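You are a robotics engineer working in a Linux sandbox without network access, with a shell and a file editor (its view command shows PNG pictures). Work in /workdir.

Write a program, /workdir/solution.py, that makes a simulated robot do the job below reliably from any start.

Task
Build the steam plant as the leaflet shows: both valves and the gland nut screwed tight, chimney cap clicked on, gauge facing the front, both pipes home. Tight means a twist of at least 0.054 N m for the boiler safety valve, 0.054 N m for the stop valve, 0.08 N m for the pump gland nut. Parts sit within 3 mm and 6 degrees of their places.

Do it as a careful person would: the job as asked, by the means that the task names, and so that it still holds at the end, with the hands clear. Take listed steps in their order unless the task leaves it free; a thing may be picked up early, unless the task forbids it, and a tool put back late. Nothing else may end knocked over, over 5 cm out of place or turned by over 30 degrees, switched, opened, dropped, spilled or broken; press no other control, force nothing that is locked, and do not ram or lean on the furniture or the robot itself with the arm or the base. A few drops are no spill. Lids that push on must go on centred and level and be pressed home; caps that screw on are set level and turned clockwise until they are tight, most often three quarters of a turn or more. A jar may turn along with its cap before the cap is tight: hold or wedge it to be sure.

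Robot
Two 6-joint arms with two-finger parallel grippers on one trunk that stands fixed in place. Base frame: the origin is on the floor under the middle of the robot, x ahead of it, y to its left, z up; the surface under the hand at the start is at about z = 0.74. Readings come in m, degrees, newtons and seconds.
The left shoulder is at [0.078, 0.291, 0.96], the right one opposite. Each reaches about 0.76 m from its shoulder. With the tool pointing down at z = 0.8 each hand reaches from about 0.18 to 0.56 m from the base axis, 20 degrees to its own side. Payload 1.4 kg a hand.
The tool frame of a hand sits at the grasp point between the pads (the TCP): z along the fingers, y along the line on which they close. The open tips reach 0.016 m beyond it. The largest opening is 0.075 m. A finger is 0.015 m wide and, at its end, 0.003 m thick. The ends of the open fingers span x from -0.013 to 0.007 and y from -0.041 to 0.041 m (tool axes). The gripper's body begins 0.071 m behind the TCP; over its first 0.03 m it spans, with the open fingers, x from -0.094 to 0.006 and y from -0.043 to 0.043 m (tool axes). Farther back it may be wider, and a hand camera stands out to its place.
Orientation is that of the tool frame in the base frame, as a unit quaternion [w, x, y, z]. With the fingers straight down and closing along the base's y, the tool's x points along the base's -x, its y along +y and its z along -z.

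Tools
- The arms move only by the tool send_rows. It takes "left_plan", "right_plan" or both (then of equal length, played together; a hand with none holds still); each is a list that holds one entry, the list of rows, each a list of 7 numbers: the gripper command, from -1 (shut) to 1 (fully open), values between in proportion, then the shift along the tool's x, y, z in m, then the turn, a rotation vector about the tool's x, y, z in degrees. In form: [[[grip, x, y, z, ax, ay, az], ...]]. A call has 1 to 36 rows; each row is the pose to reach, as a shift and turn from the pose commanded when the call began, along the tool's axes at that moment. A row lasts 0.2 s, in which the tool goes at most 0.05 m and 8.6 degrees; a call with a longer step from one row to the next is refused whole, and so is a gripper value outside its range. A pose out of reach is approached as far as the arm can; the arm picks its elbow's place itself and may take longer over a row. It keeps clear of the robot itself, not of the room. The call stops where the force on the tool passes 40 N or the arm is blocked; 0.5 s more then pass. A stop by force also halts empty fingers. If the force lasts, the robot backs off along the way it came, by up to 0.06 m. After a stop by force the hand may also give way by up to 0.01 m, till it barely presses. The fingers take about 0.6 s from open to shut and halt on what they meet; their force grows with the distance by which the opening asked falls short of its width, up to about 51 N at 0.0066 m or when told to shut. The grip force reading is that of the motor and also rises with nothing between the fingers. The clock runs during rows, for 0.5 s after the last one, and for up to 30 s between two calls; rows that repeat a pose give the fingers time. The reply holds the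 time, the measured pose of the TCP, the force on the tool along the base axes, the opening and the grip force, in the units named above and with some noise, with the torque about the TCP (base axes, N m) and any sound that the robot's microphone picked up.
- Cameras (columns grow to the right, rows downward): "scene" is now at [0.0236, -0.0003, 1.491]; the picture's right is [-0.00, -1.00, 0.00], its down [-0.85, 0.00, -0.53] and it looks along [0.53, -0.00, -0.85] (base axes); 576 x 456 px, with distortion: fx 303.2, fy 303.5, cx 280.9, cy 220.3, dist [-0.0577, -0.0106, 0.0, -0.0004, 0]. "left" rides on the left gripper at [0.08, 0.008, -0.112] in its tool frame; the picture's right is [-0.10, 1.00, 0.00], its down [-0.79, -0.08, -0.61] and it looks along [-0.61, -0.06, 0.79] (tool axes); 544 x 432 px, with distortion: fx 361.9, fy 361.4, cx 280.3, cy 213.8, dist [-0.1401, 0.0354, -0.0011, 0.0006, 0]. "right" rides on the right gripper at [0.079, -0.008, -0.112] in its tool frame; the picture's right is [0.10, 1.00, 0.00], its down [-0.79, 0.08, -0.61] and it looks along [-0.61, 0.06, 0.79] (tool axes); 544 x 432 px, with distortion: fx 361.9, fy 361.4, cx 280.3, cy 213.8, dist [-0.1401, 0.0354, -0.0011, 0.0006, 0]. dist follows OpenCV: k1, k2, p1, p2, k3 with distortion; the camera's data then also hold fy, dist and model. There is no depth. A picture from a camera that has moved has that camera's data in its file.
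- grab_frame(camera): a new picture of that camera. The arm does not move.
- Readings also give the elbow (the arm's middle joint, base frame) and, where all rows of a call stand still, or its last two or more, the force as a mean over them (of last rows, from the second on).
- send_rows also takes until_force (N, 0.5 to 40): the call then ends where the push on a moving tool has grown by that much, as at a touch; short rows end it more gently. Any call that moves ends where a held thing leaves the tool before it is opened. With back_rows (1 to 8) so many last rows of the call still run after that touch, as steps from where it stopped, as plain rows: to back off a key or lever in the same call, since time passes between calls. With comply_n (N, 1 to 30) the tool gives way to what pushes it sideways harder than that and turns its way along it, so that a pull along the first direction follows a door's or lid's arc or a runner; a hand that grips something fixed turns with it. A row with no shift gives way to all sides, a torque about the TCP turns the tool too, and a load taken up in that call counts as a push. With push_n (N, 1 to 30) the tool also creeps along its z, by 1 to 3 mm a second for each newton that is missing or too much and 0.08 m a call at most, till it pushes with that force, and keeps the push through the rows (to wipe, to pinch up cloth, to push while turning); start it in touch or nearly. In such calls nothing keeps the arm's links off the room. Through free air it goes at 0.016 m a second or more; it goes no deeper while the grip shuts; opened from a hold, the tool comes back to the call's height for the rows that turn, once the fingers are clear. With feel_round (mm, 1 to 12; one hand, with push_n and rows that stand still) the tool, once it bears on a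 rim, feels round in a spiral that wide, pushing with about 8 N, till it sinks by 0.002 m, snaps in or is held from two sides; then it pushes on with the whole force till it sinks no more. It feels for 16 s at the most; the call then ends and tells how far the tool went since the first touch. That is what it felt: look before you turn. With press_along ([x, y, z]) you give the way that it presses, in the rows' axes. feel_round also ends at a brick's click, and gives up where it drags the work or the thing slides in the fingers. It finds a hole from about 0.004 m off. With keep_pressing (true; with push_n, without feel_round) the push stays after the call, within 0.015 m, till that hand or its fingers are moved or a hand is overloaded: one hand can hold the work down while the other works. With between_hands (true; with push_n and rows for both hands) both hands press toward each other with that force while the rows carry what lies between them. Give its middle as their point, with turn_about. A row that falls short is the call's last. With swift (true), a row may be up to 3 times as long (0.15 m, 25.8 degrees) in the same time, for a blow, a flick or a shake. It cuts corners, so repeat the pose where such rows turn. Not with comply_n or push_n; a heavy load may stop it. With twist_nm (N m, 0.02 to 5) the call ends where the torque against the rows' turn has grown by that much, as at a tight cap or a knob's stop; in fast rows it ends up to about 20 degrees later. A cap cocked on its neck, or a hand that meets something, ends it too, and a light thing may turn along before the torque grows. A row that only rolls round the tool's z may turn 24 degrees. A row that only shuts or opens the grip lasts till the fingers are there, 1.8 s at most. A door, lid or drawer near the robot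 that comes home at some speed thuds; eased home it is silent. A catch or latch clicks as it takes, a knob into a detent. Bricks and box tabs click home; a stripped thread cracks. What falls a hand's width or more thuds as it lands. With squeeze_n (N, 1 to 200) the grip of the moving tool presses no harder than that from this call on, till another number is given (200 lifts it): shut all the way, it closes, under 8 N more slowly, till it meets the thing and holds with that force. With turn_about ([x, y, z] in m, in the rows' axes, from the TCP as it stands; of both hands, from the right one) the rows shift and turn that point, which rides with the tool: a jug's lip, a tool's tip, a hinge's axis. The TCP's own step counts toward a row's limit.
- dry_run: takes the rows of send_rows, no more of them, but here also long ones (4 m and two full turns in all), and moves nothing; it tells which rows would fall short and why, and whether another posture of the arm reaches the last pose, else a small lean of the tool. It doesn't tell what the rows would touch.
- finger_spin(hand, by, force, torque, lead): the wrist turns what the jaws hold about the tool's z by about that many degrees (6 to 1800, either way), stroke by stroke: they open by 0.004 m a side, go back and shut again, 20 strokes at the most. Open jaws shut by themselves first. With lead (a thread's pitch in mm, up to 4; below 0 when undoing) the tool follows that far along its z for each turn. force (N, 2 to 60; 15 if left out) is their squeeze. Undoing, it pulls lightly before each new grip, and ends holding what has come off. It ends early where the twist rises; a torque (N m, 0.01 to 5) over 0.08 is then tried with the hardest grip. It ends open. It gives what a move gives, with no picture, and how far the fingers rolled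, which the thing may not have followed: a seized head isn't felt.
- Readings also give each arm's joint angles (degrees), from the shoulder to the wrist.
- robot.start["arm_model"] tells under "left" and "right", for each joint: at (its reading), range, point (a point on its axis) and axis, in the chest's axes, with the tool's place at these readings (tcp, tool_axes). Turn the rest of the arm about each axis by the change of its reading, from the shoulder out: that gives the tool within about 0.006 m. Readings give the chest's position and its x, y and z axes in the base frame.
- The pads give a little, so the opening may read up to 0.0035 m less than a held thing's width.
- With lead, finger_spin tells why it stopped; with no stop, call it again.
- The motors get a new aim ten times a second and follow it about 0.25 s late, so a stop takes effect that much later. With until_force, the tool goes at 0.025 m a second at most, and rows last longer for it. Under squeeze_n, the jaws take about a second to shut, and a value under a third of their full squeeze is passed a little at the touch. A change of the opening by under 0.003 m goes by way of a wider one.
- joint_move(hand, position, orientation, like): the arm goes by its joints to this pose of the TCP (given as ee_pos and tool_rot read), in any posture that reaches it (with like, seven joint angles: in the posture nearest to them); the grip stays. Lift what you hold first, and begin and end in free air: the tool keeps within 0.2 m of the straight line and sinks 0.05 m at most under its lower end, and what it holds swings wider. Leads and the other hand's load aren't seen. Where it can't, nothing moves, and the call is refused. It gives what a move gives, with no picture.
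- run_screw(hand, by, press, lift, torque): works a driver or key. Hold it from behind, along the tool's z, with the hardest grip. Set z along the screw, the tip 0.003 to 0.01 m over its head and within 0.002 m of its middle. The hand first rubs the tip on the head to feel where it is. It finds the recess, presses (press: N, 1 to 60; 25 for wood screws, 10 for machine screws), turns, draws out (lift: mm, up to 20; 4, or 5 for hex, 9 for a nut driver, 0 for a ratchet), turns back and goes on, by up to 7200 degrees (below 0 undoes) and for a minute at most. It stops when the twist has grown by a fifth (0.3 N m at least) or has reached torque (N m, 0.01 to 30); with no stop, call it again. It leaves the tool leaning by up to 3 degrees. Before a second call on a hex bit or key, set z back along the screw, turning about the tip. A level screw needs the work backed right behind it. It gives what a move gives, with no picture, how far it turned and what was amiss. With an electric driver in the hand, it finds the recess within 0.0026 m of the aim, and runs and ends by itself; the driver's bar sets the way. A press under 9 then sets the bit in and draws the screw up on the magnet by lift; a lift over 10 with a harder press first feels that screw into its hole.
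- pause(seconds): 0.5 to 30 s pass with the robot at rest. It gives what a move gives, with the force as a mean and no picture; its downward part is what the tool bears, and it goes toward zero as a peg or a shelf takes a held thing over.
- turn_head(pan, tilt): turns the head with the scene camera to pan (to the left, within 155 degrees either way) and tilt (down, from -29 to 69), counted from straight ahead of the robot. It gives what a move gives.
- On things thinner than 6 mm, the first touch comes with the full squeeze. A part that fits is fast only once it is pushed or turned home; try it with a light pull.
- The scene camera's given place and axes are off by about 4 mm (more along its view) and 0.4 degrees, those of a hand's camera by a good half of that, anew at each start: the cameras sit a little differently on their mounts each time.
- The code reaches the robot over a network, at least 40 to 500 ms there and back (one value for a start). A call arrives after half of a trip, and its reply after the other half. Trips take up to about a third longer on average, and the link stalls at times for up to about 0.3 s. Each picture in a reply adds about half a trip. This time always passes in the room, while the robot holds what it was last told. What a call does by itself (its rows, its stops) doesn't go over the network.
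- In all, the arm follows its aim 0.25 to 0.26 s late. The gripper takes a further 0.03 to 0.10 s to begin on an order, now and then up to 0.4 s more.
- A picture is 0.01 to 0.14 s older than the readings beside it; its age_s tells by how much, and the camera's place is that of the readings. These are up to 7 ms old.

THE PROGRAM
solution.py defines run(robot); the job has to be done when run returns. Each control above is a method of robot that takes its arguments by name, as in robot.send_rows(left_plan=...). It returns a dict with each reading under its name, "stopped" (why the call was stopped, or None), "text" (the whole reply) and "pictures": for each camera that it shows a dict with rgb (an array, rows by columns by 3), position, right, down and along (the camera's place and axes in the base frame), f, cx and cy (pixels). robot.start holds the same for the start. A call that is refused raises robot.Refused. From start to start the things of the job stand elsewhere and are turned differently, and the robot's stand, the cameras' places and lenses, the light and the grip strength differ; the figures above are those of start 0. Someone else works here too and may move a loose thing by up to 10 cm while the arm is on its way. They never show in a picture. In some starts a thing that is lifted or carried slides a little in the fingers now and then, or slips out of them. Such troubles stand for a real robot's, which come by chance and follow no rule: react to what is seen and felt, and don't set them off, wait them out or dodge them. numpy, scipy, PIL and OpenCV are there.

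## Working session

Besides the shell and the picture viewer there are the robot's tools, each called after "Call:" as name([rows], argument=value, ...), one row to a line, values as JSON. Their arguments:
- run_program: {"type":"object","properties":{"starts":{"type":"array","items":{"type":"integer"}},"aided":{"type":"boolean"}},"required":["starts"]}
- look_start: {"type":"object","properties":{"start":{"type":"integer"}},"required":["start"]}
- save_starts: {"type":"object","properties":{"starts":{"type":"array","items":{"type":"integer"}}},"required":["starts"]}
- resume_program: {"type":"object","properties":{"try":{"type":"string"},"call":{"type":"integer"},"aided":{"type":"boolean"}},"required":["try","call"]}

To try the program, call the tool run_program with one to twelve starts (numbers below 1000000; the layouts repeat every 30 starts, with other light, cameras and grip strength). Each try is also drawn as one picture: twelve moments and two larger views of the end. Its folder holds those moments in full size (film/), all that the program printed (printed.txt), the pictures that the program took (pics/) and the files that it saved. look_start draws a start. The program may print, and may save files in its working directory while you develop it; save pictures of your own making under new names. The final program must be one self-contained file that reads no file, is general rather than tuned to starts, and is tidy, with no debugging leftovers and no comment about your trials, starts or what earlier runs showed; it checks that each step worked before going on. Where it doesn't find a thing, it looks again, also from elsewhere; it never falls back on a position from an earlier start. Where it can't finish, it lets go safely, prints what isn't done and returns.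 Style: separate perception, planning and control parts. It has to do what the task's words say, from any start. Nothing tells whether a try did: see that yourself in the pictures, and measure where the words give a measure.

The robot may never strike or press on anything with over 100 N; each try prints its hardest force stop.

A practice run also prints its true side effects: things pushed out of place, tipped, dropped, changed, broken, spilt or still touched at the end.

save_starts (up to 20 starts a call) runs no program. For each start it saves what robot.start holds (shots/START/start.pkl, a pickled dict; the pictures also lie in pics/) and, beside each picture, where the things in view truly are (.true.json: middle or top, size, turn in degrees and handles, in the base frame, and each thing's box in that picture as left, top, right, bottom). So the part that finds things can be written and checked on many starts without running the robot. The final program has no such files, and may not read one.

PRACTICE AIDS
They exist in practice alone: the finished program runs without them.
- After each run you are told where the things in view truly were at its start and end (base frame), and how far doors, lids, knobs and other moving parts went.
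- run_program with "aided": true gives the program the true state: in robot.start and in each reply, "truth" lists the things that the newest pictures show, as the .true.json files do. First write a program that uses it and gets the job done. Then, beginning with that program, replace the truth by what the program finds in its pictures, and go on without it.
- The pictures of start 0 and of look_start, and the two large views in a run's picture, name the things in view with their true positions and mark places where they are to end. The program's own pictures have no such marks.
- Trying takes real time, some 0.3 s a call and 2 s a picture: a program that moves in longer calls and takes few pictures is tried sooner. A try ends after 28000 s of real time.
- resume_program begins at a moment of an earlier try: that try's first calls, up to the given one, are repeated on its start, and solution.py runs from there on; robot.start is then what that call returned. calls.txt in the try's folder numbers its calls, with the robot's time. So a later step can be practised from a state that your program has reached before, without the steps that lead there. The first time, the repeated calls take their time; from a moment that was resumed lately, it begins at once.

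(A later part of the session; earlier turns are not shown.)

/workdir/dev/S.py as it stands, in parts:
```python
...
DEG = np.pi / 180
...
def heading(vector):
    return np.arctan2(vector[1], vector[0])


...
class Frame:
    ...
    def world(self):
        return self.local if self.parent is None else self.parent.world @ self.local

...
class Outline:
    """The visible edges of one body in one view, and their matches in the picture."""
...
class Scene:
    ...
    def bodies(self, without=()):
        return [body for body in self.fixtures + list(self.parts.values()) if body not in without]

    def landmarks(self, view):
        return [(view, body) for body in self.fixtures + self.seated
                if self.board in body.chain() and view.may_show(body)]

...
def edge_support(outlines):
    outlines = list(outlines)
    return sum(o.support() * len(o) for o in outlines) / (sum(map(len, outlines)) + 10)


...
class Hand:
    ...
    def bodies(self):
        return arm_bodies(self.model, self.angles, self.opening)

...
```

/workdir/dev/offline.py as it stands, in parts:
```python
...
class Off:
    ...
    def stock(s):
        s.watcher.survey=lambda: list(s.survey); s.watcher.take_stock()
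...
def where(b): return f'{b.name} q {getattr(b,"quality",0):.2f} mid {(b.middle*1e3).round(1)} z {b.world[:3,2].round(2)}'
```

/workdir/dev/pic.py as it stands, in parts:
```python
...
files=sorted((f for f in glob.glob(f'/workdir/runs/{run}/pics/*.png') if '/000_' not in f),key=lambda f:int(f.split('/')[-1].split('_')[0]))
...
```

Call:
run_program(starts=[219,238,211,212,215,216,220,222,223,231,235,236])

```text
start 219: the program ran to its end; ended at 1478 s after 806 calls; force stops 0; side effects: none; picture: runs/035_start219/film.png
truly, at the start (base frame, m): gas burner middle [0.373, -0.049, 0.758], turned -176.0 degrees; firebox middle [0.291, 0.359, 0.775], turned -121.0 degrees; upright boiler middle [0.482, 0.337, 0.799], turned 88.0 degrees; tall chimney middle [0.54, 0.27, 0.786], turned -95.0 degrees; small boiler gauge middle [0.335, 0.135, 0.779], turned -90.0 degrees; feed pump middle [0.38, -0.414, 0.776], turned -129.0 degrees; pump ram middle [0.291, -0.006, 0.755], turned -52.0 degrees; copper feed tank middle [0.419, -0.211, 0.78], turned 3.0 degrees; water strainer middle [0.408, -0.339, 0.762], turned 23.0 degrees; feed tank lid middle [0.266, -0.226, 0.758], turned 49.0 degrees; wide copper pipe middle [0.335, 0.055, 0.782], turned -90.0 degrees; narrow copper pipe middle [0.335, -0.04, 0.776], turned -90.0 degrees; boiler safety valve middle [0.405, 0.27, 0.767], turned -90.0 degrees; stop valve middle [0.482, 0.251, 0.763], turned 37.0 degrees; copper chimney cap middle [0.335, 0.2, 0.757], turned -90.0 degrees; pump gland nut middle [0.346, -0.121, 0.757], turned 129.0 degrees
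truly, at the end (base frame, m): firebox middle [0.47, 0.165, 0.783], turned -91.0 degrees; upright boiler middle [0.47, 0.157, 0.852], turned -90.0 degrees; tall chimney middle [0.47, 0.166, 0.927], turned -104.0 degrees; small boiler gauge middle [0.433, 0.166, 0.897], turned -88.0 degrees; feed pump middle [0.47, 0.06, 0.793], turned -91.0 degrees; pump ram middle [0.469, 0.059, 0.83], turned 147.0 degrees; copper feed tank middle [0.47, -0.02, 0.788], turned -90.0 degrees; feed tank lid middle [0.469, -0.028, 0.821], turned -31.0 degrees; wide copper pipe middle [0.47, 0.104, 0.84], turned -90.0 degrees; narrow copper pipe middle [0.469, 0.023, 0.834], turned -90.0 degrees; boiler safety valve middle [0.47, 0.185, 0.909], turned -123.0 degrees; stop valve middle [0.47, 0.146, 0.908], turned 16.0 degrees; copper chimney cap middle [0.47, 0.166, 0.964], turned -89.0 degrees; pump gland nut middle [0.47, 0.06, 0.831], turned -175.0 degrees
trouble: the tank has shifted in the jaws
trouble: the ram lies otherwise than planned
trouble: there is no way to take the ram to its seat
the steam plant is built

start 238: the program ran to its end; ended at 1621 s after 848 calls; force stops 0; side effects: none; picture: runs/035_start238/film.png
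truly, at the start (base frame, m): gas burner middle [0.379, 0.109, 0.758], turned 95.0 degrees; firebox middle [0.308, 0.544, 0.773], turned -3.0 degrees; upright boiler middle [0.526, 0.516, 0.799], turned -60.0 degrees; tall chimney middle [0.54, 0.37, 0.786], turned -95.0 degrees; small boiler gauge middle [0.335, 0.235, 0.779], turned -90.0 degrees; feed pump middle [0.265, 0.013, 0.782], turned 100.0 degrees; pump ram middle [0.255, -0.119, 0.783], turned -34.0 degrees; copper feed tank middle [0.597, -0.182, 0.778], turned 179.0 degrees; water strainer middle [0.611, 0.088, 0.749], turned -87.0 degrees; feed tank lid middle [0.453, -0.132, 0.762], turned -115.0 degrees; wide copper pipe middle [0.335, 0.155, 0.782], turned -90.0 degrees; narrow copper pipe middle [0.335, 0.06, 0.776], turned -90.0 degrees; boiler safety valve middle [0.405, 0.37, 0.767], turned -90.0 degrees; stop valve middle [0.457, 0.378, 0.763], turned -7.0 degrees; copper chimney cap middle [0.335, 0.3, 0.757], turned -90.0 degrees; pump gland nut middle [0.33, -0.025, 0.757], turned -90.0 degrees
truly, at the end (base frame, m): firebox middle [0.469, 0.266, 0.783], turned -90.0 degrees; upright boiler middle [0.469, 0.257, 0.852], turned -90.0 degrees; tall chimney middle [0.469, 0.265, 0.927], turned -101.0 degrees; small boiler gauge middle [0.432, 0.266, 0.897], turned -90.0 degrees; feed pump middle [0.469, 0.16, 0.793], turned 89.0 degrees; pump ram middle [0.468, 0.16, 0.83], turned 7.0 degrees; copper feed tank middle [0.469, 0.08, 0.788], turned -90.0 degrees; feed tank lid middle [0.469, 0.073, 0.821], turned -91.0 degrees; wide copper pipe middle [0.469, 0.204, 0.84], turned -90.0 degrees; narrow copper pipe middle [0.468, 0.123, 0.834], turned -90.0 degrees; boiler safety valve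 middle [0.469, 0.285, 0.909], turned -131.0 degrees; stop valve middle [0.469, 0.246, 0.908], turned -32.0 degrees; copper chimney cap middle [0.469, 0.265, 0.964], turned -89.0 degrees; pump gland nut middle [0.469, 0.16, 0.831], turned -50.0 degrees
trouble: the strainer lies otherwise than planned
trouble: the strainer is not where it was
the steam plant is built

start 211: the program ran to its end; ended at 1762 s after 1103 calls; force stops 0; side effects: none; picture: runs/035_start211/film.png
truly, at the start (base frame, m): gas burner middle [0.612, 0.358, 0.749], turned -67.0 degrees; firebox middle [0.415, 0.308, 0.775], turned 87.0 degrees; upright boiler middle [0.62, 0.248, 0.799], turned 12.0 degrees; tall chimney middle [0.64, 0.17, 0.786], turned -95.0 degrees; small boiler gauge middle [0.448, 0.019, 0.776], turned 155.0 degrees; feed pump middle [0.786, -0.255, 0.776], turned -35.0 degrees; copper feed tank middle [0.569, -0.349, 0.78], turned -1.0 degrees; water strainer middle [0.358, -0.299, 0.749], turned 91.0 degrees; feed tank lid middle [0.479, -0.42, 0.753], turned 23.0 degrees; wide copper pipe middle [0.435, -0.045, 0.782], turned -90.0 degrees; narrow copper pipe middle [0.435, -0.14, 0.776], turned -90.0 degrees; boiler safety valve middle [0.527, 0.145, 0.757], turned 44.0 degrees; stop valve middle [0.57, 0.17, 0.763], turned -90.0 degrees; copper chimney cap middle [0.449, 0.085, 0.757], turned -134.0 degrees; pump gland nut middle [0.43, -0.225, 0.757], turned -90.0 degrees; steam plant board middle [0.535, -0.03, 0.757], turned -90.0 degrees
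truly, at the end (base frame, m): firebox middle [0.57, 0.065, 0.783], turned 90.0 degrees; upright boiler middle [0.57, 0.057, 0.852], turned -90.0 degrees; tall chimney middle [0.57, 0.066, 0.927], turned -114.0 degrees; small boiler gauge middle [0.533, 0.066, 0.897], turned -89.0 degrees; feed pump middle [0.57, -0.041, 0.793], turned -90.0 degrees; pump ram middle [0.57, -0.041, 0.83], turned 123.0 degrees; copper feed tank middle [0.57, -0.121, 0.788], turned -89.0 degrees; feed tank lid middle [0.569, -0.128, 0.821], turned 61.0 degrees; wide copper pipe middle [0.57, 0.003, 0.84], turned -90.0 degrees; narrow copper pipe middle [0.57, -0.078, 0.834], turned -90.0 degrees; boiler safety valve middle [0.57, 0.085, 0.909], turned 128.0 degrees; stop valve middle [0.57, 0.046, 0.908], turned -81.0 degrees; copper chimney cap middle [0.57, 0.066, 0.964], turned -137.0 degrees; pump gland nut middle [0.57, -0.041, 0.831], turned -67.0 degrees
trouble: the safety valve lies otherwise than planned
trouble: the safety valve lies otherwise than planned
trouble: the strainer lies otherwise than planned
trouble: the strainer is not where it was
trouble: the strainer is not where it was
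trouble: the strainer is not where it was
trouble: the strainer lies otherwise than planned
trouble: the strainer lies otherwise than planned
trouble: the ram is not where it was
the steam plant is built

start 212: the program ran to its end; ended at 1500 s after 809 calls; force stops 0; side effects: none; picture: runs/035_start212/film.png
truly, at the start (base frame, m): gas burner middle [0.313, -0.035, 0.749], turned 10.0 degrees; firebox middle [0.377, 0.346, 0.775], turned -163.0 degrees; upright boiler middle [0.559, 0.506, 0.775], turned 172.0 degrees; tall chimney middle [0.605, 0.282, 0.786], turned 46.0 degrees; small boiler gauge middle [0.385, 0.135, 0.779], turned -90.0 degrees; feed pump middle [0.565, -0.117, 0.785], turned -64.0 degrees; pump ram middle [0.488, -0.251, 0.758], turned -7.0 degrees; copper feed tank middle [0.601, -0.253, 0.78], turned -45.0 degrees; water strainer middle [0.309, -0.137, 0.762], turned -9.0 degrees; feed tank lid middle [0.425, -0.285, 0.762], turned -42.0 degrees; wide copper pipe middle [0.385, 0.055, 0.782], turned -90.0 degrees; narrow copper pipe middle [0.385, -0.04, 0.776], turned -90.0 degrees; boiler safety valve middle [0.466, 0.301, 0.757], turned -13.0 degrees; copper chimney cap middle [0.372, 0.201, 0.757], turned -169.0 degrees; pump gland nut middle [0.386, -0.136, 0.757], turned -76.0 degrees; steam plant board middle [0.485, 0.07, 0.757], turned -90.0 degrees
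truly, at the end (base frame, m): firebox middle [0.52, 0.165, 0.783], turned 89.0 degrees; upright boiler middle [0.52, 0.156, 0.852], turned -91.0 degrees; tall chimney middle [0.52, 0.165, 0.927], turned 36.0 degrees; small boiler gauge middle [0.483, 0.165, 0.897], turned -90.0 degrees; feed pump middle [0.52, 0.058, 0.793], turned -90.0 degrees; pump ram middle [0.519, 0.058, 0.83], turned 126.0 degrees; copper feed tank middle [0.52, -0.021, 0.788], turned -90.0 degrees; feed tank lid middle [0.52, -0.028, 0.821], turned -12.0 degrees; wide copper pipe middle [0.52, 0.103, 0.84], turned -90.0 degrees; narrow copper pipe middle [0.52, 0.022, 0.834], turned -91.0 degrees; boiler safety valve middle [0.52, 0.184, 0.909], turned -41.0 degrees; stop valve middle [0.52, 0.145, 0.908], turned -73.0 degrees; copper chimney cap middle [0.52, 0.165, 0.964], turned -175.0 degrees; pump gland nut middle [0.52, 0.058, 0.831], turned -4.0 degrees
trouble: the firebox is not where it was
the steam plant is built

start 215: the program ran to its end; ended at 1154 s after 683 calls; force stops 0; side effects: none; picture: runs/035_start215/film.png
truly, at the start (base frame, m): gas burner middle [0.373, -0.068, 0.754], turned 130.0 degrees; firebox middle [0.454, 0.358, 0.772], turned 7.0 degrees; upright boiler middle [0.679, 0.297, 0.799], turned 66.0 degrees; tall chimney middle [0.64, 0.17, 0.786], turned -95.0 degrees; small boiler gauge middle [0.435, 0.035, 0.779], turned -90.0 degrees; feed pump middle [0.527, -0.411, 0.782], turned 124.0 degrees; pump ram middle [0.6, -0.403, 0.783], turned -173.0 degrees; copper feed tank middle [0.517, -0.251, 0.78], turned 64.0 degrees; water strainer middle [0.418, -0.3, 0.771], turned 59.0 degrees; feed tank lid middle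 [0.38, -0.397, 0.76], turned 55.0 degrees; wide copper pipe middle [0.435, -0.045, 0.782], turned -90.0 degrees; narrow copper pipe middle [0.435, -0.14, 0.776], turned -90.0 degrees; boiler safety valve middle [0.505, 0.17, 0.767], turned -90.0 degrees; stop valve middle [0.589, 0.152, 0.763], turned -25.0 degrees; copper chimney cap middle [0.421, 0.088, 0.757], turned 19.0 degrees; pump gland nut middle [0.43, -0.225, 0.757], turned -90.0 degrees
truly, at the end (base frame, m): firebox middle [0.569, 0.065, 0.783], turned -91.0 degrees; upright boiler middle [0.569, 0.056, 0.852], turned -91.0 degrees; tall chimney middle [0.569, 0.065, 0.927], turned -105.0 degrees; small boiler gauge middle [0.532, 0.066, 0.897], turned -90.0 degrees; feed pump middle [0.57, -0.041, 0.793], turned 90.0 degrees; pump ram middle [0.6, -0.403, 0.783], turned -173.0 degrees; copper feed tank middle [0.569, -0.121, 0.788], turned -90.0 degrees; water strainer middle [0.575, -0.126, 0.788], turned 59.0 degrees; feed tank lid middle [0.377, -0.399, 0.759], turned 57.0 degrees; wide copper pipe middle [0.435, -0.045, 0.782], turned -90.0 degrees; narrow copper pipe middle [0.435, -0.14, 0.776], turned -90.0 degrees; boiler safety valve middle [0.569, 0.084, 0.909], turned -70.0 degrees; stop valve middle [0.569, 0.045, 0.908], turned -26.0 degrees; copper chimney cap middle [0.569, 0.065, 0.964], turned 18.0 degrees; pump gland nut middle [0.43, -0.225, 0.757], turned -90.0 degrees
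trouble: the jaws do not get back to the safety valve
trouble: the strainer is not on its seat
trouble: there is no way to take the strainer to its seat
trouble: there is no way to take the strainer to its seat
trouble: there is no way to take the strainer to its seat
trouble: the strainer could not be fitted
not fitted: strainer, gland nut, lid, ram, wide pipe, narrow pipe

start 216: the program ran to its end; ended at 1274 s after 859 calls; force stops 0; side effects: none; picture: runs/035_start216/film.png
truly, at the start (base frame, m): gas burner middle [0.307, -0.096, 0.749], turned -79.0 degrees; firebox middle [0.431, 0.449, 0.766], turned 56.0 degrees; upright boiler middle [0.498, 0.283, 0.799], turned -82.0 degrees; tall chimney middle [0.59, 0.22, 0.786], turned -95.0 degrees; small boiler gauge middle [0.385, 0.085, 0.779], turned -90.0 degrees; feed pump middle [0.653, 0.013, 0.782], turned 104.0 degrees; pump ram middle [0.566, -0.379, 0.783], turned 76.0 degrees; copper feed tank middle [0.477, -0.2, 0.78], turned 2.0 degrees; water strainer middle [0.497, -0.308, 0.771], turned -107.0 degrees; feed tank lid middle [0.645, -0.124, 0.76], turned -68.0 degrees; wide copper pipe middle [0.385, 0.005, 0.782], turned -90.0 degrees; narrow copper pipe middle [0.385, -0.09, 0.776], turned -90.0 degrees; boiler safety valve middle [0.455, 0.22, 0.767], turned -90.0 degrees; stop valve middle [0.52, 0.22, 0.763], turned -90.0 degrees; copper chimney cap middle [0.385, 0.139, 0.757], turned -179.0 degrees; pump gland nut middle [0.361, -0.182, 0.757], turned -31.0 degrees
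truly, at the end (base frame, m): firebox middle [0.52, 0.115, 0.783], turned 89.0 degrees; upright boiler middle [0.52, 0.106, 0.852], turned -90.0 degrees; tall chimney middle [0.52, 0.115, 0.927], turned -103.0 degrees; small boiler gauge middle [0.483, 0.115, 0.897], turned -90.0 degrees; feed pump middle [0.52, 0.009, 0.793], turned 90.0 degrees; pump ram middle [0.519, 0.009, 0.83], turned 114.0 degrees; copper feed tank middle [0.52, -0.071, 0.788], turned -90.0 degrees; feed tank lid middle [0.519, -0.078, 0.821], turned -8.0 degrees; wide copper pipe middle [0.52, 0.053, 0.84], turned -90.0 degrees; narrow copper pipe middle [0.52, -0.029, 0.834], turned -90.0 degrees; boiler safety valve middle [0.52, 0.134, 0.909], turned -99.0 degrees; stop valve middle [0.52, 0.095, 0.908], turned -84.0 degrees; copper chimney cap middle [0.52, 0.115, 0.964], turned -166.0 degrees; pump gland nut middle [0.52, 0.009, 0.831], turned -2.0 degrees
trouble: the pump is not where it was
the steam plant is built

start 220: the program ran to its end; ended at 1395 s after 935 calls; force stops 0; side effects: none; picture: runs/035_start220/film.png
truly, at the start (base frame, m): gas burner middle [0.367, 0.407, 0.753], turned 67.0 degrees; firebox middle [0.611, 0.609, 0.766], turned 0.0 degrees; upright boiler middle [0.715, 0.459, 0.796], turned 136.0 degrees; tall chimney middle [0.626, 0.376, 0.786], turned 61.0 degrees; small boiler gauge middle [0.435, 0.235, 0.779], turned -90.0 degrees; feed pump middle [0.51, -0.124, 0.785], turned 71.0 degrees; pump ram middle [0.361, 0.072, 0.783], turned 58.0 degrees; copper feed tank middle [0.666, -0.066, 0.78], turned -64.0 degrees; water strainer middle [0.615, -0.218, 0.762], turned 15.0 degrees; feed tank lid middle [0.422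, -0.123, 0.762], turned 7.0 degrees; wide copper pipe middle [0.435, 0.155, 0.782], turned -90.0 degrees; narrow copper pipe middle [0.435, 0.06, 0.776], turned -90.0 degrees; boiler safety valve middle [0.505, 0.37, 0.767], turned -90.0 degrees; stop valve middle [0.57, 0.37, 0.763], turned -90.0 degrees; copper chimney cap middle [0.435, 0.3, 0.757], turned -90.0 degrees; pump gland nut middle [0.46, -0.007, 0.757], turned 99.0 degrees
truly, at the end (base frame, m): firebox middle [0.57, 0.264, 0.783], turned -91.0 degrees; upright boiler middle [0.57, 0.256, 0.852], turned -91.0 degrees; tall chimney middle [0.57, 0.265, 0.927], turned 61.0 degrees; small boiler gauge middle [0.533, 0.265, 0.897], turned -89.0 degrees; feed pump middle [0.57, 0.158, 0.793], turned 89.0 degrees; pump ram middle [0.569, 0.159, 0.83], turned 75.0 degrees; copper feed tank middle [0.57, 0.079, 0.788], turned -90.0 degrees; feed tank lid middle [0.569, 0.072, 0.821], turned -7.0 degrees; wide copper pipe middle [0.57, 0.203, 0.84], turned -90.0 degrees; narrow copper pipe middle [0.569, 0.122, 0.834], turned -90.0 degrees; boiler safety valve middle [0.571, 0.284, 0.909], turned -87.0 degrees; stop valve middle [0.57, 0.245, 0.908], turned -49.0 degrees; copper chimney cap middle [0.57, 0.265, 0.964], turned -95.0 degrees; pump gland nut middle [0.57, 0.158, 0.831], turned 168.0 degrees
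the steam plant is built

start 222: the program ran to its end; ended at 1287 s after 803 calls; force stops 0; side effects: none; picture: runs/035_start222/film.png
truly, at the start (base frame, m): gas burner middle [0.577, 0.196, 0.758], turned 113.0 degrees; firebox middle [0.405, 0.513, 0.766], turned 104.0 degrees; upright boiler middle [0.476, 0.391, 0.799], turned 115.0 degrees; tall chimney middle [0.548, 0.272, 0.786], turned 19.0 degrees; small boiler gauge middle [0.335, 0.135, 0.779], turned -90.0 degrees; feed pump middle [0.475, -0.235, 0.785], turned -39.0 degrees; pump ram middle [0.28, 0.026, 0.754], turned 145.0 degrees; copper feed tank middle [0.645, -0.251, 0.771], turned 20.0 degrees; water strainer middle [0.46, -0.324, 0.762], turned -83.0 degrees; feed tank lid middle [0.324, -0.298, 0.76], turned -107.0 degrees; wide copper pipe middle [0.335, 0.055, 0.782], turned -90.0 degrees; narrow copper pipe middle [0.335, -0.04, 0.776], turned -90.0 degrees; boiler safety valve middle [0.405, 0.27, 0.767], turned -90.0 degrees; stop valve middle [0.47, 0.27, 0.763], turned -90.0 degrees; copper chimney cap middle [0.333, 0.212, 0.757], turned 39.0 degrees; pump gland nut middle [0.33, -0.125, 0.757], turned -90.0 degrees
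truly, at the end (base frame, m): firebox middle [0.468, 0.166, 0.783], turned 90.0 degrees; upright boiler middle [0.468, 0.157, 0.852], turned -90.0 degrees; tall chimney middle [0.468, 0.166, 0.927], turned 11.0 degrees; small boiler gauge middle [0.432, 0.166, 0.897], turned -90.0 degrees; feed pump middle [0.468, 0.06, 0.793], turned 90.0 degrees; pump ram middle [0.468, 0.06, 0.83], turned 106.0 degrees; copper feed tank middle [0.469, -0.02, 0.788], turned -90.0 degrees; feed tank lid middle [0.469, -0.027, 0.821], turned 1.0 degrees; wide copper pipe middle [0.468, 0.104, 0.84], turned -90.0 degrees; narrow copper pipe middle [0.468, 0.023, 0.834], turned -90.0 degrees; boiler safety valve middle [0.469, 0.185, 0.909], turned -120.0 degrees; stop valve middle [0.469, 0.146, 0.908], turned -73.0 degrees; copper chimney cap middle [0.468, 0.166, 0.964], turned 47.0 degrees; pump gland nut middle [0.468, 0.06, 0.831], turned -37.0 degrees
trouble: the ram does not go in
the steam plant is built

start 223: the program ran to its end; ended at 1373 s after 836 calls; force stops 0; side effects: none; picture: runs/035_start223/film.png
truly, at the start (base frame, m): gas burner middle [0.514, 0.361, 0.758], turned 115.0 degrees; firebox middle [0.651, 0.241, 0.772], turned 3.0 degrees; upright boiler middle [0.39, 0.457, 0.794], turned 55.0 degrees; tall chimney middle [0.572, 0.252, 0.786], turned -38.0 degrees; small boiler gauge middle [0.385, 0.135, 0.779], turned -90.0 degrees; feed pump middle [0.633, 0.147, 0.785], turned -84.0 degrees; pump ram middle [0.631, -0.195, 0.754], turned 86.0 degrees; copper feed tank middle [0.562, -0.273, 0.78], turned -18.0 degrees; water strainer middle [0.55, -0.185, 0.771], turned 142.0 degrees; feed tank lid middle [0.422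, -0.274, 0.762], turned 102.0 degrees; wide copper pipe middle [0.385, 0.055, 0.782], turned -90.0 degrees; narrow copper pipe middle [0.385, -0.04, 0.776], turned -90.0 degrees; boiler safety valve middle [0.455, 0.27, 0.767], turned -90.0 degrees; stop valve middle [0.52, 0.27, 0.763], turned -90.0 degrees; copper chimney cap middle [0.385, 0.2, 0.757], turned -90.0 degrees; pump gland nut middle [0.38, -0.125, 0.757], turned -90.0 degrees
truly, at the end (base frame, m): firebox middle [0.52, 0.165, 0.783], turned 89.0 degrees; upright boiler middle [0.52, 0.156, 0.852], turned -90.0 degrees; tall chimney middle [0.52, 0.165, 0.927], turned -28.0 degrees; small boiler gauge middle [0.483, 0.165, 0.897], turned -89.0 degrees; feed pump middle [0.52, 0.059, 0.793], turned -90.0 degrees; pump ram middle [0.52, 0.059, 0.83], turned 162.0 degrees; copper feed tank middle [0.52, -0.021, 0.788], turned -90.0 degrees; feed tank lid middle [0.52, -0.028, 0.821], turned 124.0 degrees; wide copper pipe middle [0.519, 0.103, 0.84], turned -90.0 degrees; narrow copper pipe middle [0.52, 0.022, 0.834], turned -90.0 degrees; boiler safety valve middle [0.52, 0.184, 0.909], turned -92.0 degrees; stop valve middle [0.52, 0.145, 0.908], turned -64.0 degrees; copper chimney cap middle [0.52, 0.165, 0.964], turned -86.0 degrees; pump gland nut middle [0.52, 0.059, 0.831], turned -14.0 degrees
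trouble: the burner is not where it was
the steam plant is built

start 231: the program ran to its end; ended at 1745 s after 981 calls; force stops 0; side effects: none; picture: runs/035_start231/film.png
truly, at the start (base frame, m): gas burner middle [0.533, 0.404, 0.758], turned 162.0 degrees; firebox middle [0.517, 0.497, 0.772], turned 30.0 degrees; upright boiler middle [0.654, 0.551, 0.775], turned -12.0 degrees; tall chimney middle [0.59, 0.32, 0.786], turned -95.0 degrees; small boiler gauge middle [0.385, 0.185, 0.779], turned -90.0 degrees; feed pump middle [0.45, -0.086, 0.785], turned -127.0 degrees; pump ram middle [0.455, -0.186, 0.758], turned -61.0 degrees; copper feed tank middle [0.589, -0.221, 0.78], turned 42.0 degrees; water strainer middle [0.308, 0.003, 0.749], turned -91.0 degrees; feed tank lid middle [0.328, -0.227, 0.761], turned 128.0 degrees; wide copper pipe middle [0.385, 0.105, 0.782], turned -90.0 degrees; narrow copper pipe middle [0.385, 0.01, 0.776], turned -90.0 degrees; boiler safety valve middle [0.455, 0.32, 0.767], turned -90.0 degrees; stop valve middle [0.538, 0.331, 0.763], turned -176.0 degrees; copper chimney cap middle [0.399, 0.268, 0.757], turned 87.0 degrees; pump gland nut middle [0.38, -0.075, 0.757], turned -90.0 degrees
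truly, at the end (base frame, m): firebox middle [0.52, 0.215, 0.783], turned -91.0 degrees; upright boiler middle [0.52, 0.207, 0.852], turned -90.0 degrees; tall chimney middle [0.52, 0.215, 0.927], turned -111.0 degrees; small boiler gauge middle [0.483, 0.215, 0.897], turned -89.0 degrees; feed pump middle [0.52, 0.109, 0.793], turned -90.0 degrees; pump ram middle [0.52, 0.109, 0.83], turned 146.0 degrees; copper feed tank middle [0.52, 0.03, 0.788], turned -90.0 degrees; feed tank lid middle [0.52, 0.023, 0.821], turned -158.0 degrees; wide copper pipe middle [0.52, 0.154, 0.84], turned -90.0 degrees; narrow copper pipe middle [0.52, 0.073, 0.834], turned -90.0 degrees; boiler safety valve middle [0.52, 0.235, 0.909], turned -141.0 degrees; stop valve middle [0.52, 0.196, 0.908], turned -164.0 degrees; copper chimney cap middle [0.52, 0.215, 0.964], turned 93.0 degrees; pump gland nut middle [0.52, 0.109, 0.831], turned -41.0 degrees
trouble: the boiler has shifted in the jaws
trouble: there is no way to take the boiler to its seat
trouble: the strainer has shifted in the jaws
trouble: there is no way to take the strainer to its seat
trouble: the strainer has shifted in the jaws
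trouble: the ram is held otherwise than planned
trouble: the ram lies otherwise than planned
the steam plant is built

start 235: the program ran to its end; ended at 2172 s after 1247 calls; force stops 0; side effects: none; picture: runs/035_start235/film.png
truly, at the start (base frame, m): gas burner middle [0.273, 0.233, 0.754], turned -113.0 degrees; firebox middle [0.364, 0.469, 0.775], turned -116.0 degrees; upright boiler middle [0.557, 0.444, 0.799], turned 122.0 degrees; tall chimney middle [0.54, 0.32, 0.786], turned -95.0 degrees; small boiler gauge middle [0.335, 0.185, 0.779], turned -90.0 degrees; feed pump middle [0.606, -0.156, 0.782], turned -90.0 degrees; pump ram middle [0.293, -0.13, 0.755], turned -72.0 degrees; copper feed tank middle [0.398, -0.334, 0.771], turned 165.0 degrees; water strainer middle [0.549, -0.266, 0.762], turned 167.0 degrees; feed tank lid middle [0.27, -0.267, 0.753], turned 169.0 degrees; wide copper pipe middle [0.335, 0.105, 0.782], turned -90.0 degrees; narrow copper pipe middle [0.335, 0.01, 0.776], turned -90.0 degrees; boiler safety valve middle [0.395, 0.355, 0.757], turned -168.0 degrees; stop valve middle [0.47, 0.32, 0.763], turned -90.0 degrees; copper chimney cap middle [0.343, 0.264, 0.757], turned -116.0 degrees; pump gland nut middle [0.33, -0.075, 0.757], turned -90.0 degrees
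truly, at the end (base frame, m): firebox middle [0.47, 0.215, 0.783], turned -90.0 degrees; upright boiler middle [0.47, 0.207, 0.852], turned -90.0 degrees; tall chimney middle [0.47, 0.216, 0.927], turned -59.0 degrees; small boiler gauge middle [0.433, 0.216, 0.897], turned -90.0 degrees; feed pump middle [0.606, -0.156, 0.781], turned -90.0 degrees; pump ram middle [0.301, -0.155, 0.754], turned -72.0 degrees; copper feed tank middle [0.335, -0.126, 0.786], turned -120.0 degrees; water strainer middle [0.549, -0.266, 0.762], turned 167.0 degrees; feed tank lid middle [0.27, -0.267, 0.753], turned 169.0 degrees; wide copper pipe middle [0.335, 0.105, 0.782], turned -90.0 degrees; narrow copper pipe middle [0.335, 0.01, 0.776], turned -90.0 degrees; boiler safety valve middle [0.47, 0.235, 0.909], turned 35.0 degrees; stop valve middle [0.47, 0.196, 0.908], turned -61.0 degrees; copper chimney cap middle [0.47, 0.216, 0.964], turned -105.0 degrees; pump gland nut middle [0.33, -0.075, 0.757], turned -90.0 degrees
trouble: the ram is nowhere to be seen
trouble: the ram is nowhere to be seen
trouble: the ram is nowhere to be seen
trouble: the narrow pipe is nowhere to be seen
trouble: the boiler has left its seat
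trouble: the boiler does not go in
trouble: the boiler is not where it was
trouble: the chimney has shifted in the jaws
trouble: the tank does not go in
trouble: the tank is not where it was
trouble: the tank is nowhere to be seen
trouble: the tank is nowhere to be seen
trouble: the tank is nowhere to be seen
trouble: the tank could not be fitted
not fitted: tank, pump, strainer, gland nut, lid, ram, wide pipe, narrow pipe

start 236: the program ran to its end; ended at 1187 s after 765 calls; force stops 0; side effects: none; picture: runs/035_start236/film.png
truly, at the start (base frame, m): gas burner middle [0.496, 0.512, 0.749], turned -13.0 degrees; firebox middle [0.373, 0.267, 0.775], turned -102.0 degrees; upright boiler middle [0.605, 0.359, 0.799], turned 176.0 degrees; tall chimney middle [0.59, 0.27, 0.786], turned -95.0 degrees; small boiler gauge middle [0.385, 0.135, 0.779], turned -90.0 degrees; feed pump middle [0.494, -0.212, 0.785], turned 106.0 degrees; pump ram middle [0.645, -0.17, 0.783], turned -52.0 degrees; copper feed tank middle [0.597, -0.321, 0.775], turned 141.0 degrees; water strainer middle [0.592, -0.217, 0.771], turned 84.0 degrees; feed tank lid middle [0.337, -0.18, 0.762], turned 0.0 degrees; wide copper pipe middle [0.385, 0.055, 0.782], turned -90.0 degrees; narrow copper pipe middle [0.385, -0.04, 0.776], turned -90.0 degrees; boiler safety valve middle [0.455, 0.27, 0.767], turned -90.0 degrees; stop valve middle [0.518, 0.281, 0.763], turned -61.0 degrees; copper chimney cap middle [0.385, 0.2, 0.757], turned -90.0 degrees; pump gland nut middle [0.361, -0.11, 0.757], turned 110.0 degrees
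truly, at the end (base frame, m): firebox middle [0.52, 0.165, 0.783], turned -91.0 degrees; upright boiler middle [0.52, 0.156, 0.852], turned -90.0 degrees; tall chimney middle [0.52, 0.165, 0.927], turned -112.0 degrees; small boiler gauge middle [0.483, 0.165, 0.897], turned -88.0 degrees; feed pump middle [0.52, 0.059, 0.793], turned 89.0 degrees; pump ram middle [0.519, 0.058, 0.83], turned -19.0 degrees; copper feed tank middle [0.52, -0.021, 0.788], turned -90.0 degrees; feed tank lid middle [0.519, -0.028, 0.821], turned 7.0 degrees; wide copper pipe middle [0.52, 0.103, 0.84], turned -90.0 degrees; narrow copper pipe middle [0.519, 0.021, 0.834], turned -90.0 degrees; boiler safety valve middle [0.52, 0.184, 0.909], turned -139.0 degrees; stop valve middle [0.52, 0.145, 0.908], turned -59.0 degrees; copper chimney cap middle [0.52, 0.165, 0.964], turned -82.0 degrees; pump gland nut middle [0.52, 0.059, 0.831], turned 144.0 degrees
trouble: the safety valve lies otherwise than planned
the steam plant is built
```

Call:
save_starts(starts=[215,235,211,231,222,219])

```text
shots/215: start.pkl, pics/000_scene.true.json, pics/000_right.true.json, pics/000_left.true.json
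shots/235: start.pkl, pics/000_scene.true.json, pics/000_right.true.json, pics/000_left.true.json
shots/211: start.pkl, pics/000_scene.true.json, pics/000_right.true.json, pics/000_left.true.json
shots/231: start.pkl, pics/000_scene.true.json, pics/000_right.true.json, pics/000_left.true.json
shots/222: start.pkl, pics/000_scene.true.json, pics/000_right.true.json, pics/000_left.true.json
shots/219: start.pkl, pics/000_scene.true.json, pics/000_right.true.json, pics/000_left.true.json
```

```bash
cd /workdir; cat dev/pic.py; ls runs/035_start235; head -3 runs/035_start235/calls.txt; awk '$NF=="grab_frame"||$NF=="turn_head"||$NF=="joint_move"{printf "%s%s ", $1, ($NF=="turn_head"?"H":$NF=="joint_move"?"J":"")}' runs/035_start235/calls.txt; echo; echo; awk '$NF=="grab_frame"||$NF=="turn_head"||$NF=="joint_move"{printf "%s%s ", $1, ($NF=="turn_head"?"H":$NF=="joint_move"?"J":"")}' runs/035_start215/calls.txt
```

```text
import cv2,numpy as np,sys,glob
run=sys.argv[1]
grabs=[int(l.split()[0].strip(':.')) for l in open(f'/workdir/runs/{run}/calls.txt') if 'grab_frame' in l]
files=sorted((f for f in glob.glob(f'/workdir/runs/{run}/pics/*.png') if '/000_' not in f),key=lambda f:int(f.split('/')[-1].split('_')[0]))
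m=dict(zip(grabs,files)); a=[]
for n in sys.argv[2:]:
    i=cv2.resize(cv2.imread(m[int(n)]),(544,432)); cv2.putText(i,n+' '+m[int(n)].split('_')[-1][:-4],(5,20),0,.6,(255,0,0),2); a.append(i)
n=min(3,len(a)); a+=[a[0]*0]*(-len(a)%n)
cv2.imwrite('/tmp/v.jpg',np.vstack([np.hstack(a[i:i+n]) for i in range(0,len(a),n)]))
calls.txt
film
film.png
pics
printed.txt
solution.py
1 2.3 s send_rows
2 5.9 s send_rows
3 7.2 s turn_head
3H 4 6 8 10 12 14 16 18 21 23 25 27 29 31 33 35 37 39 41 43H 44 45H 46 48 50 52 54 56 58 60 63 65 67 69 71 73 75 77 79 81 83 85H 86 87H 88 90 92 94 96 98 100 102 104 107 109 111 113 115 117 119 121 123 125 127 129 131 133H 134 135H 136 138 140 142 144 146 148 150 152 155 157 159 161 163 165 167 169 171 173 175 177H 178 179H 180 182 184 186 188 190 192 194 197 199 201 203 205 207 209 211 213 215 217 219H 220 221H 222 224 226 228 230 232 234 236 238 241 243 245 247 249 251 253 255 257 259 261 263 265 267H 268 269H 270 272 274 282 283 285 292 293 295 300 301 303 305 307 309 311 313 321 322 324 332 333 335 340 341 343 347 350 363 364 366 368 369 371 379 380 382 387 388 390 393 395 403 404 406 408 409 411 416 417 419 425 457 469 470 472 477 478 480 482 484 492 493 495 502 503 505 511 539 545 555 556 558 563 564 566 568 570 578 579 581 588 589 591 596 597 599 601 603 611 612 614 616 618 620 622 625 626 633 635 637 640 642 651 652 654 656 657 659 666 667 669 672 673 675 678 679 681 684 685 687 690 691 693 696 697 699 702 703 705 708 709 711 714 715 717 720 722 724 726 729 731 732 734 741 743 745 747 749 751 753 755 757 759 761 763 766 768 777 778 780 787 788 790 795 796 798 800 802 804 806 808 810 812 815 817 819 821 824 826 828H 829 831 833 835 837 839 841 843 846 848 850 852 854 856 858 860 862 864 866 868H 869 870H 871 873 875 884 885 887 889 890 892 900 901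 903 908 909 911 913 915 917 920 922 930J 934 935 937 940 941 943 945 946 948 954 955 957 961 962 964 969 970 972 974 976 987 988 990 1001 1002 1004 1006 1008 1016 1018 1019 1025 1027 1028 1030 1032 1033 1035 1037 1038 1044 1046 1047 1049 1051 1052 1054 1056 1057 1063 1065 1066 1068 1070 1071 1073 1075 1076 1079 1081 1083 1085 1088 1090 1091 1099 1101 1103 1105 1108 1110 1112 1114H 1115 1117 1119 1121 1123 1125 1127 1130 1132 1134 1136 1138 1140 1142 1144 1146 1148 1150 1152H 1153 1154H 1155 1157 1159 1161 1163 1165 1167 1169 1171 1174 1176 1178 1180 1182 1184 1186 1188 1190 1192 1194 1196 1198 1200H 1201 1202H 1203 1205 1207 1209 1211 1213 1215 1217 1220 1222 1224 1226 1228 1230 1232 1234 1236 1238 1240 1242H 1243 1244H 1245 

3H 4 6 8 10 12 14 16 18 21 23 25 27 29 31 33 35H 36 37H 38 40 42 51 52 59 60 65 66 68 70 79 80 87 88 93 94 96 98 107 108 116 118 128 129 136 137 142 143 145 147 155 156 161 162 265 267 269 271 277 278 279 280 286 307 308 313 314 316 318 327 328 334 335 341 440 441 446 447 450 452 461 462 471 472 478 479 481 483 494 495 502 503 508 509 511 513 523 524 537 538 540 542 554 555 562 563 568J 571 572 574 576 585 586 595 596 601 602 604 606 615 616 623 633J 636 637 639 641 643 645 647 649 651 653 656 658 660H 661 663 665 667 669 672 674 676H 677 679 681 
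```

View /workdir/runs/035_start235/film.png

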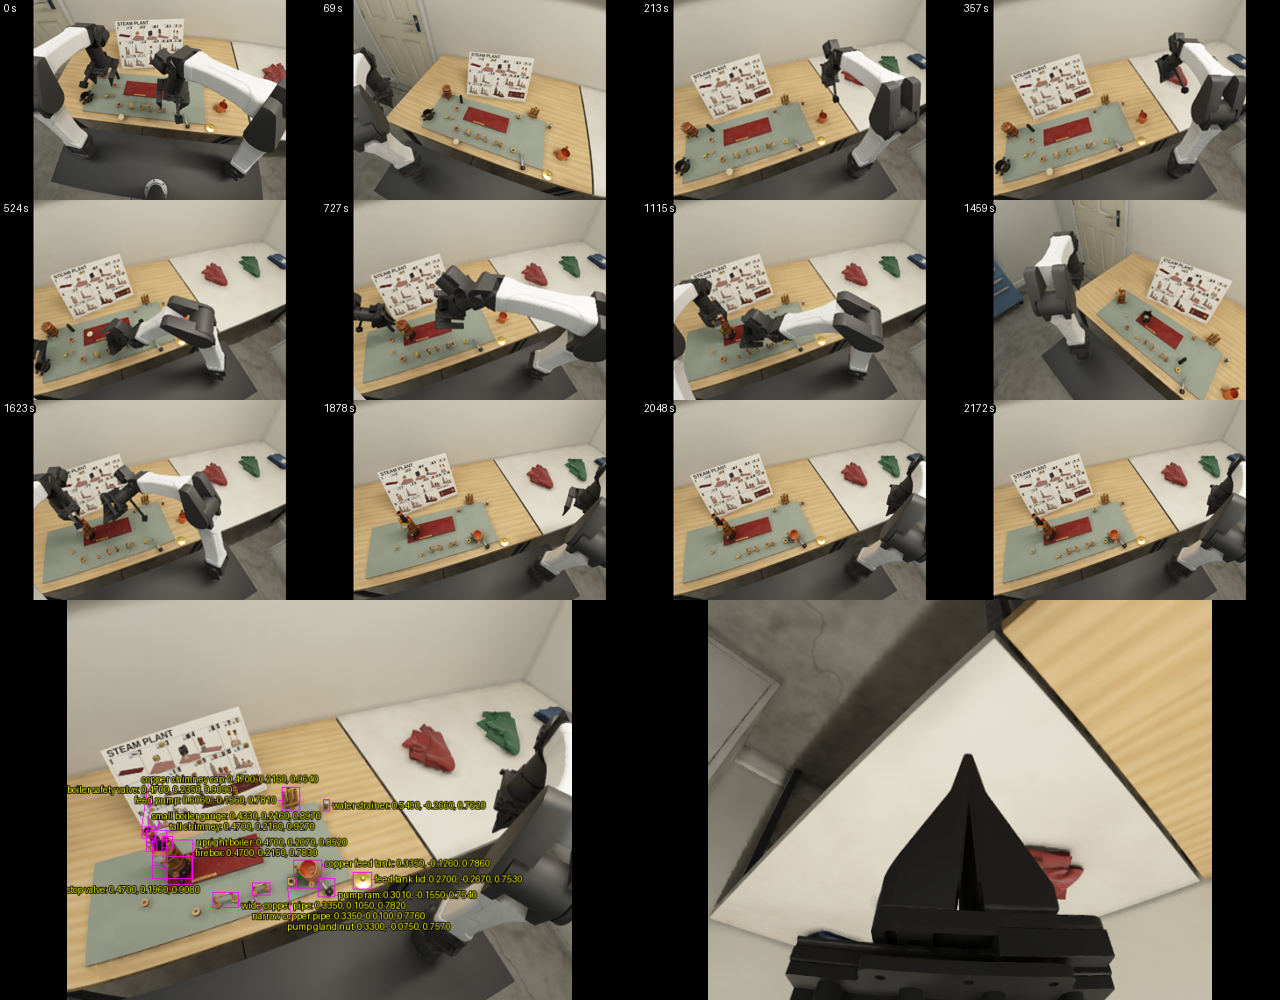

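```bash
cd /workdir/dev; cat > t11.py <<'E'
from offline import *
O=Off('035_start235'); sc=O.scene
print('board',sc.board.world[:3,3].round(4),heading(sc.board.world[:3,0])/DEG,'bed',sc.bedplate.world[:3,3].round(4))
for n,v in O.views.items():
    pairs=sc.landmarks(v); o=[Outline(*p,sc.bodies()) for p in pairs]
    print(n,O.files[n].split('_')[-1][:-4],v.is_placed,f'{edge_support(o):.2f}',sum(map(len,o)),v.world[:3,3].round(3), np.median(v.image.reshape(-1,3),0))
O.stock()
for b in sc.parts.values(): print(where(b))
E
time ./py t11.py; cd ..; python3 dev/pic.py 035_start235 4 6 8 21 23 25
```

```text
board [0.42 0.12 0.74] -90.01607195277411 bed [0.46 0.12 0.75]
6 left True 0.86 800 [0.17 0.35 1.09] [134. 126. 103.]
8 left True 0.86 892 [0.19 0.17 1.09] [115.  84.  73.]
10 left True 0.83 1217 [0.21 0.24 1.09] [154. 156. 128.]
12 left True 0.93 365 [0.34 0.2  1.06] [177. 181. 149.]
14 left True 0.87 466 [0.33 0.1  1.06] [154. 151. 126.]
16 left True 0.72 72 [0.34 0.37 1.08] [170. 157. 117.]
18 left True 0.69 623 [0.34 0.59 1.07] [133. 124. 101.]
21 right True 0.42 262 [ 0.2  -0.36  1.09] [147. 147. 116.]
23 right True 0.51 592 [ 0.2  -0.17  1.09] [93. 83. 74.]
25 right False 0.15 1043 [ 0.2  -0.24  1.09] [157. 162. 133.]
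27 right False 0.15 1040 [ 0.2  -0.24  1.09] [132. 137. 111.]
29 right False 0.04 717 [ 0.34 -0.2   1.05] [159. 169. 143.]
31 right False 0.03 705 [ 0.34 -0.2   1.05] [143. 152. 129.]
33 right False 0.00 196 [ 0.33 -0.1   1.06] [175. 169. 135.]
35 right False 0.00 193 [ 0.33 -0.1   1.06] [183. 177. 142.]
37 right False 0.12 37 [ 0.34 -0.37  1.07] [178. 171. 131.]
39 right False 0.13 34 [ 0.34 -0.37  1.07] [186. 179. 138.]
41 right True 0.47 391 [ 0.33 -0.59  1.07] [141. 139. 103.]
44 scene True 0.84 1046 [0.03 0.03 1.5 ] [150. 146. 112.]
46 scene True 0.85 1093 [ 0.03 -0.03  1.5 ] [157. 151. 123.]
boiler q 0.87 mid [545.5 444.9 799.2] z [ 0. -0.  1.]
firebox q 1.04 mid [351.4 470.8 775.8] z [-0. -0.  1.]
tank q 0.94 mid [ 432.5 -334.9  772.4] z [-0.01  0.    1.  ]
pump q 0.69 mid [ 637.8 -158.5  779.3] z [ 0.01 -0.01  1.  ]
wide pipe q 0.63 mid [320.8 107.7 782.4] z [ 0.07 -0.05  1.  ]
lid q 0.65 mid [ 302.8 -265.5  753.2] z [0.   0.01 1.  ]
chimney q 0.95 mid [527.5 321.6 785.6] z [ 0. -0.  1.]
gauge q 0.72 mid [322.3 186.5 779.9] z [-0.01  0.    1.  ]
burner q 0.83 mid [260.3 234.3 755.3] z [-0.34  0.    0.94]
strainer q 0.68 mid [ 584.  -269.3  762.3] z [-0.01  0.01  1.  ]
cap q 1.10 mid [330.4 265.5 757.7] z [-0.   -0.01  1.  ]
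gland nut q 0.60 mid [382.  359.4 761.3] z [-0.99 -0.14 -0.05]
stop valve q 0.90 mid [457.6 321.5 763.5] z [-0.01 -0.    1.  ]
safety valve q 0.99 mid [382.3 356.7 757.3] z [-0.22  0.97  0.04]
real	1m34.264s
user	1m32.374s
sys	0m0.584s
```

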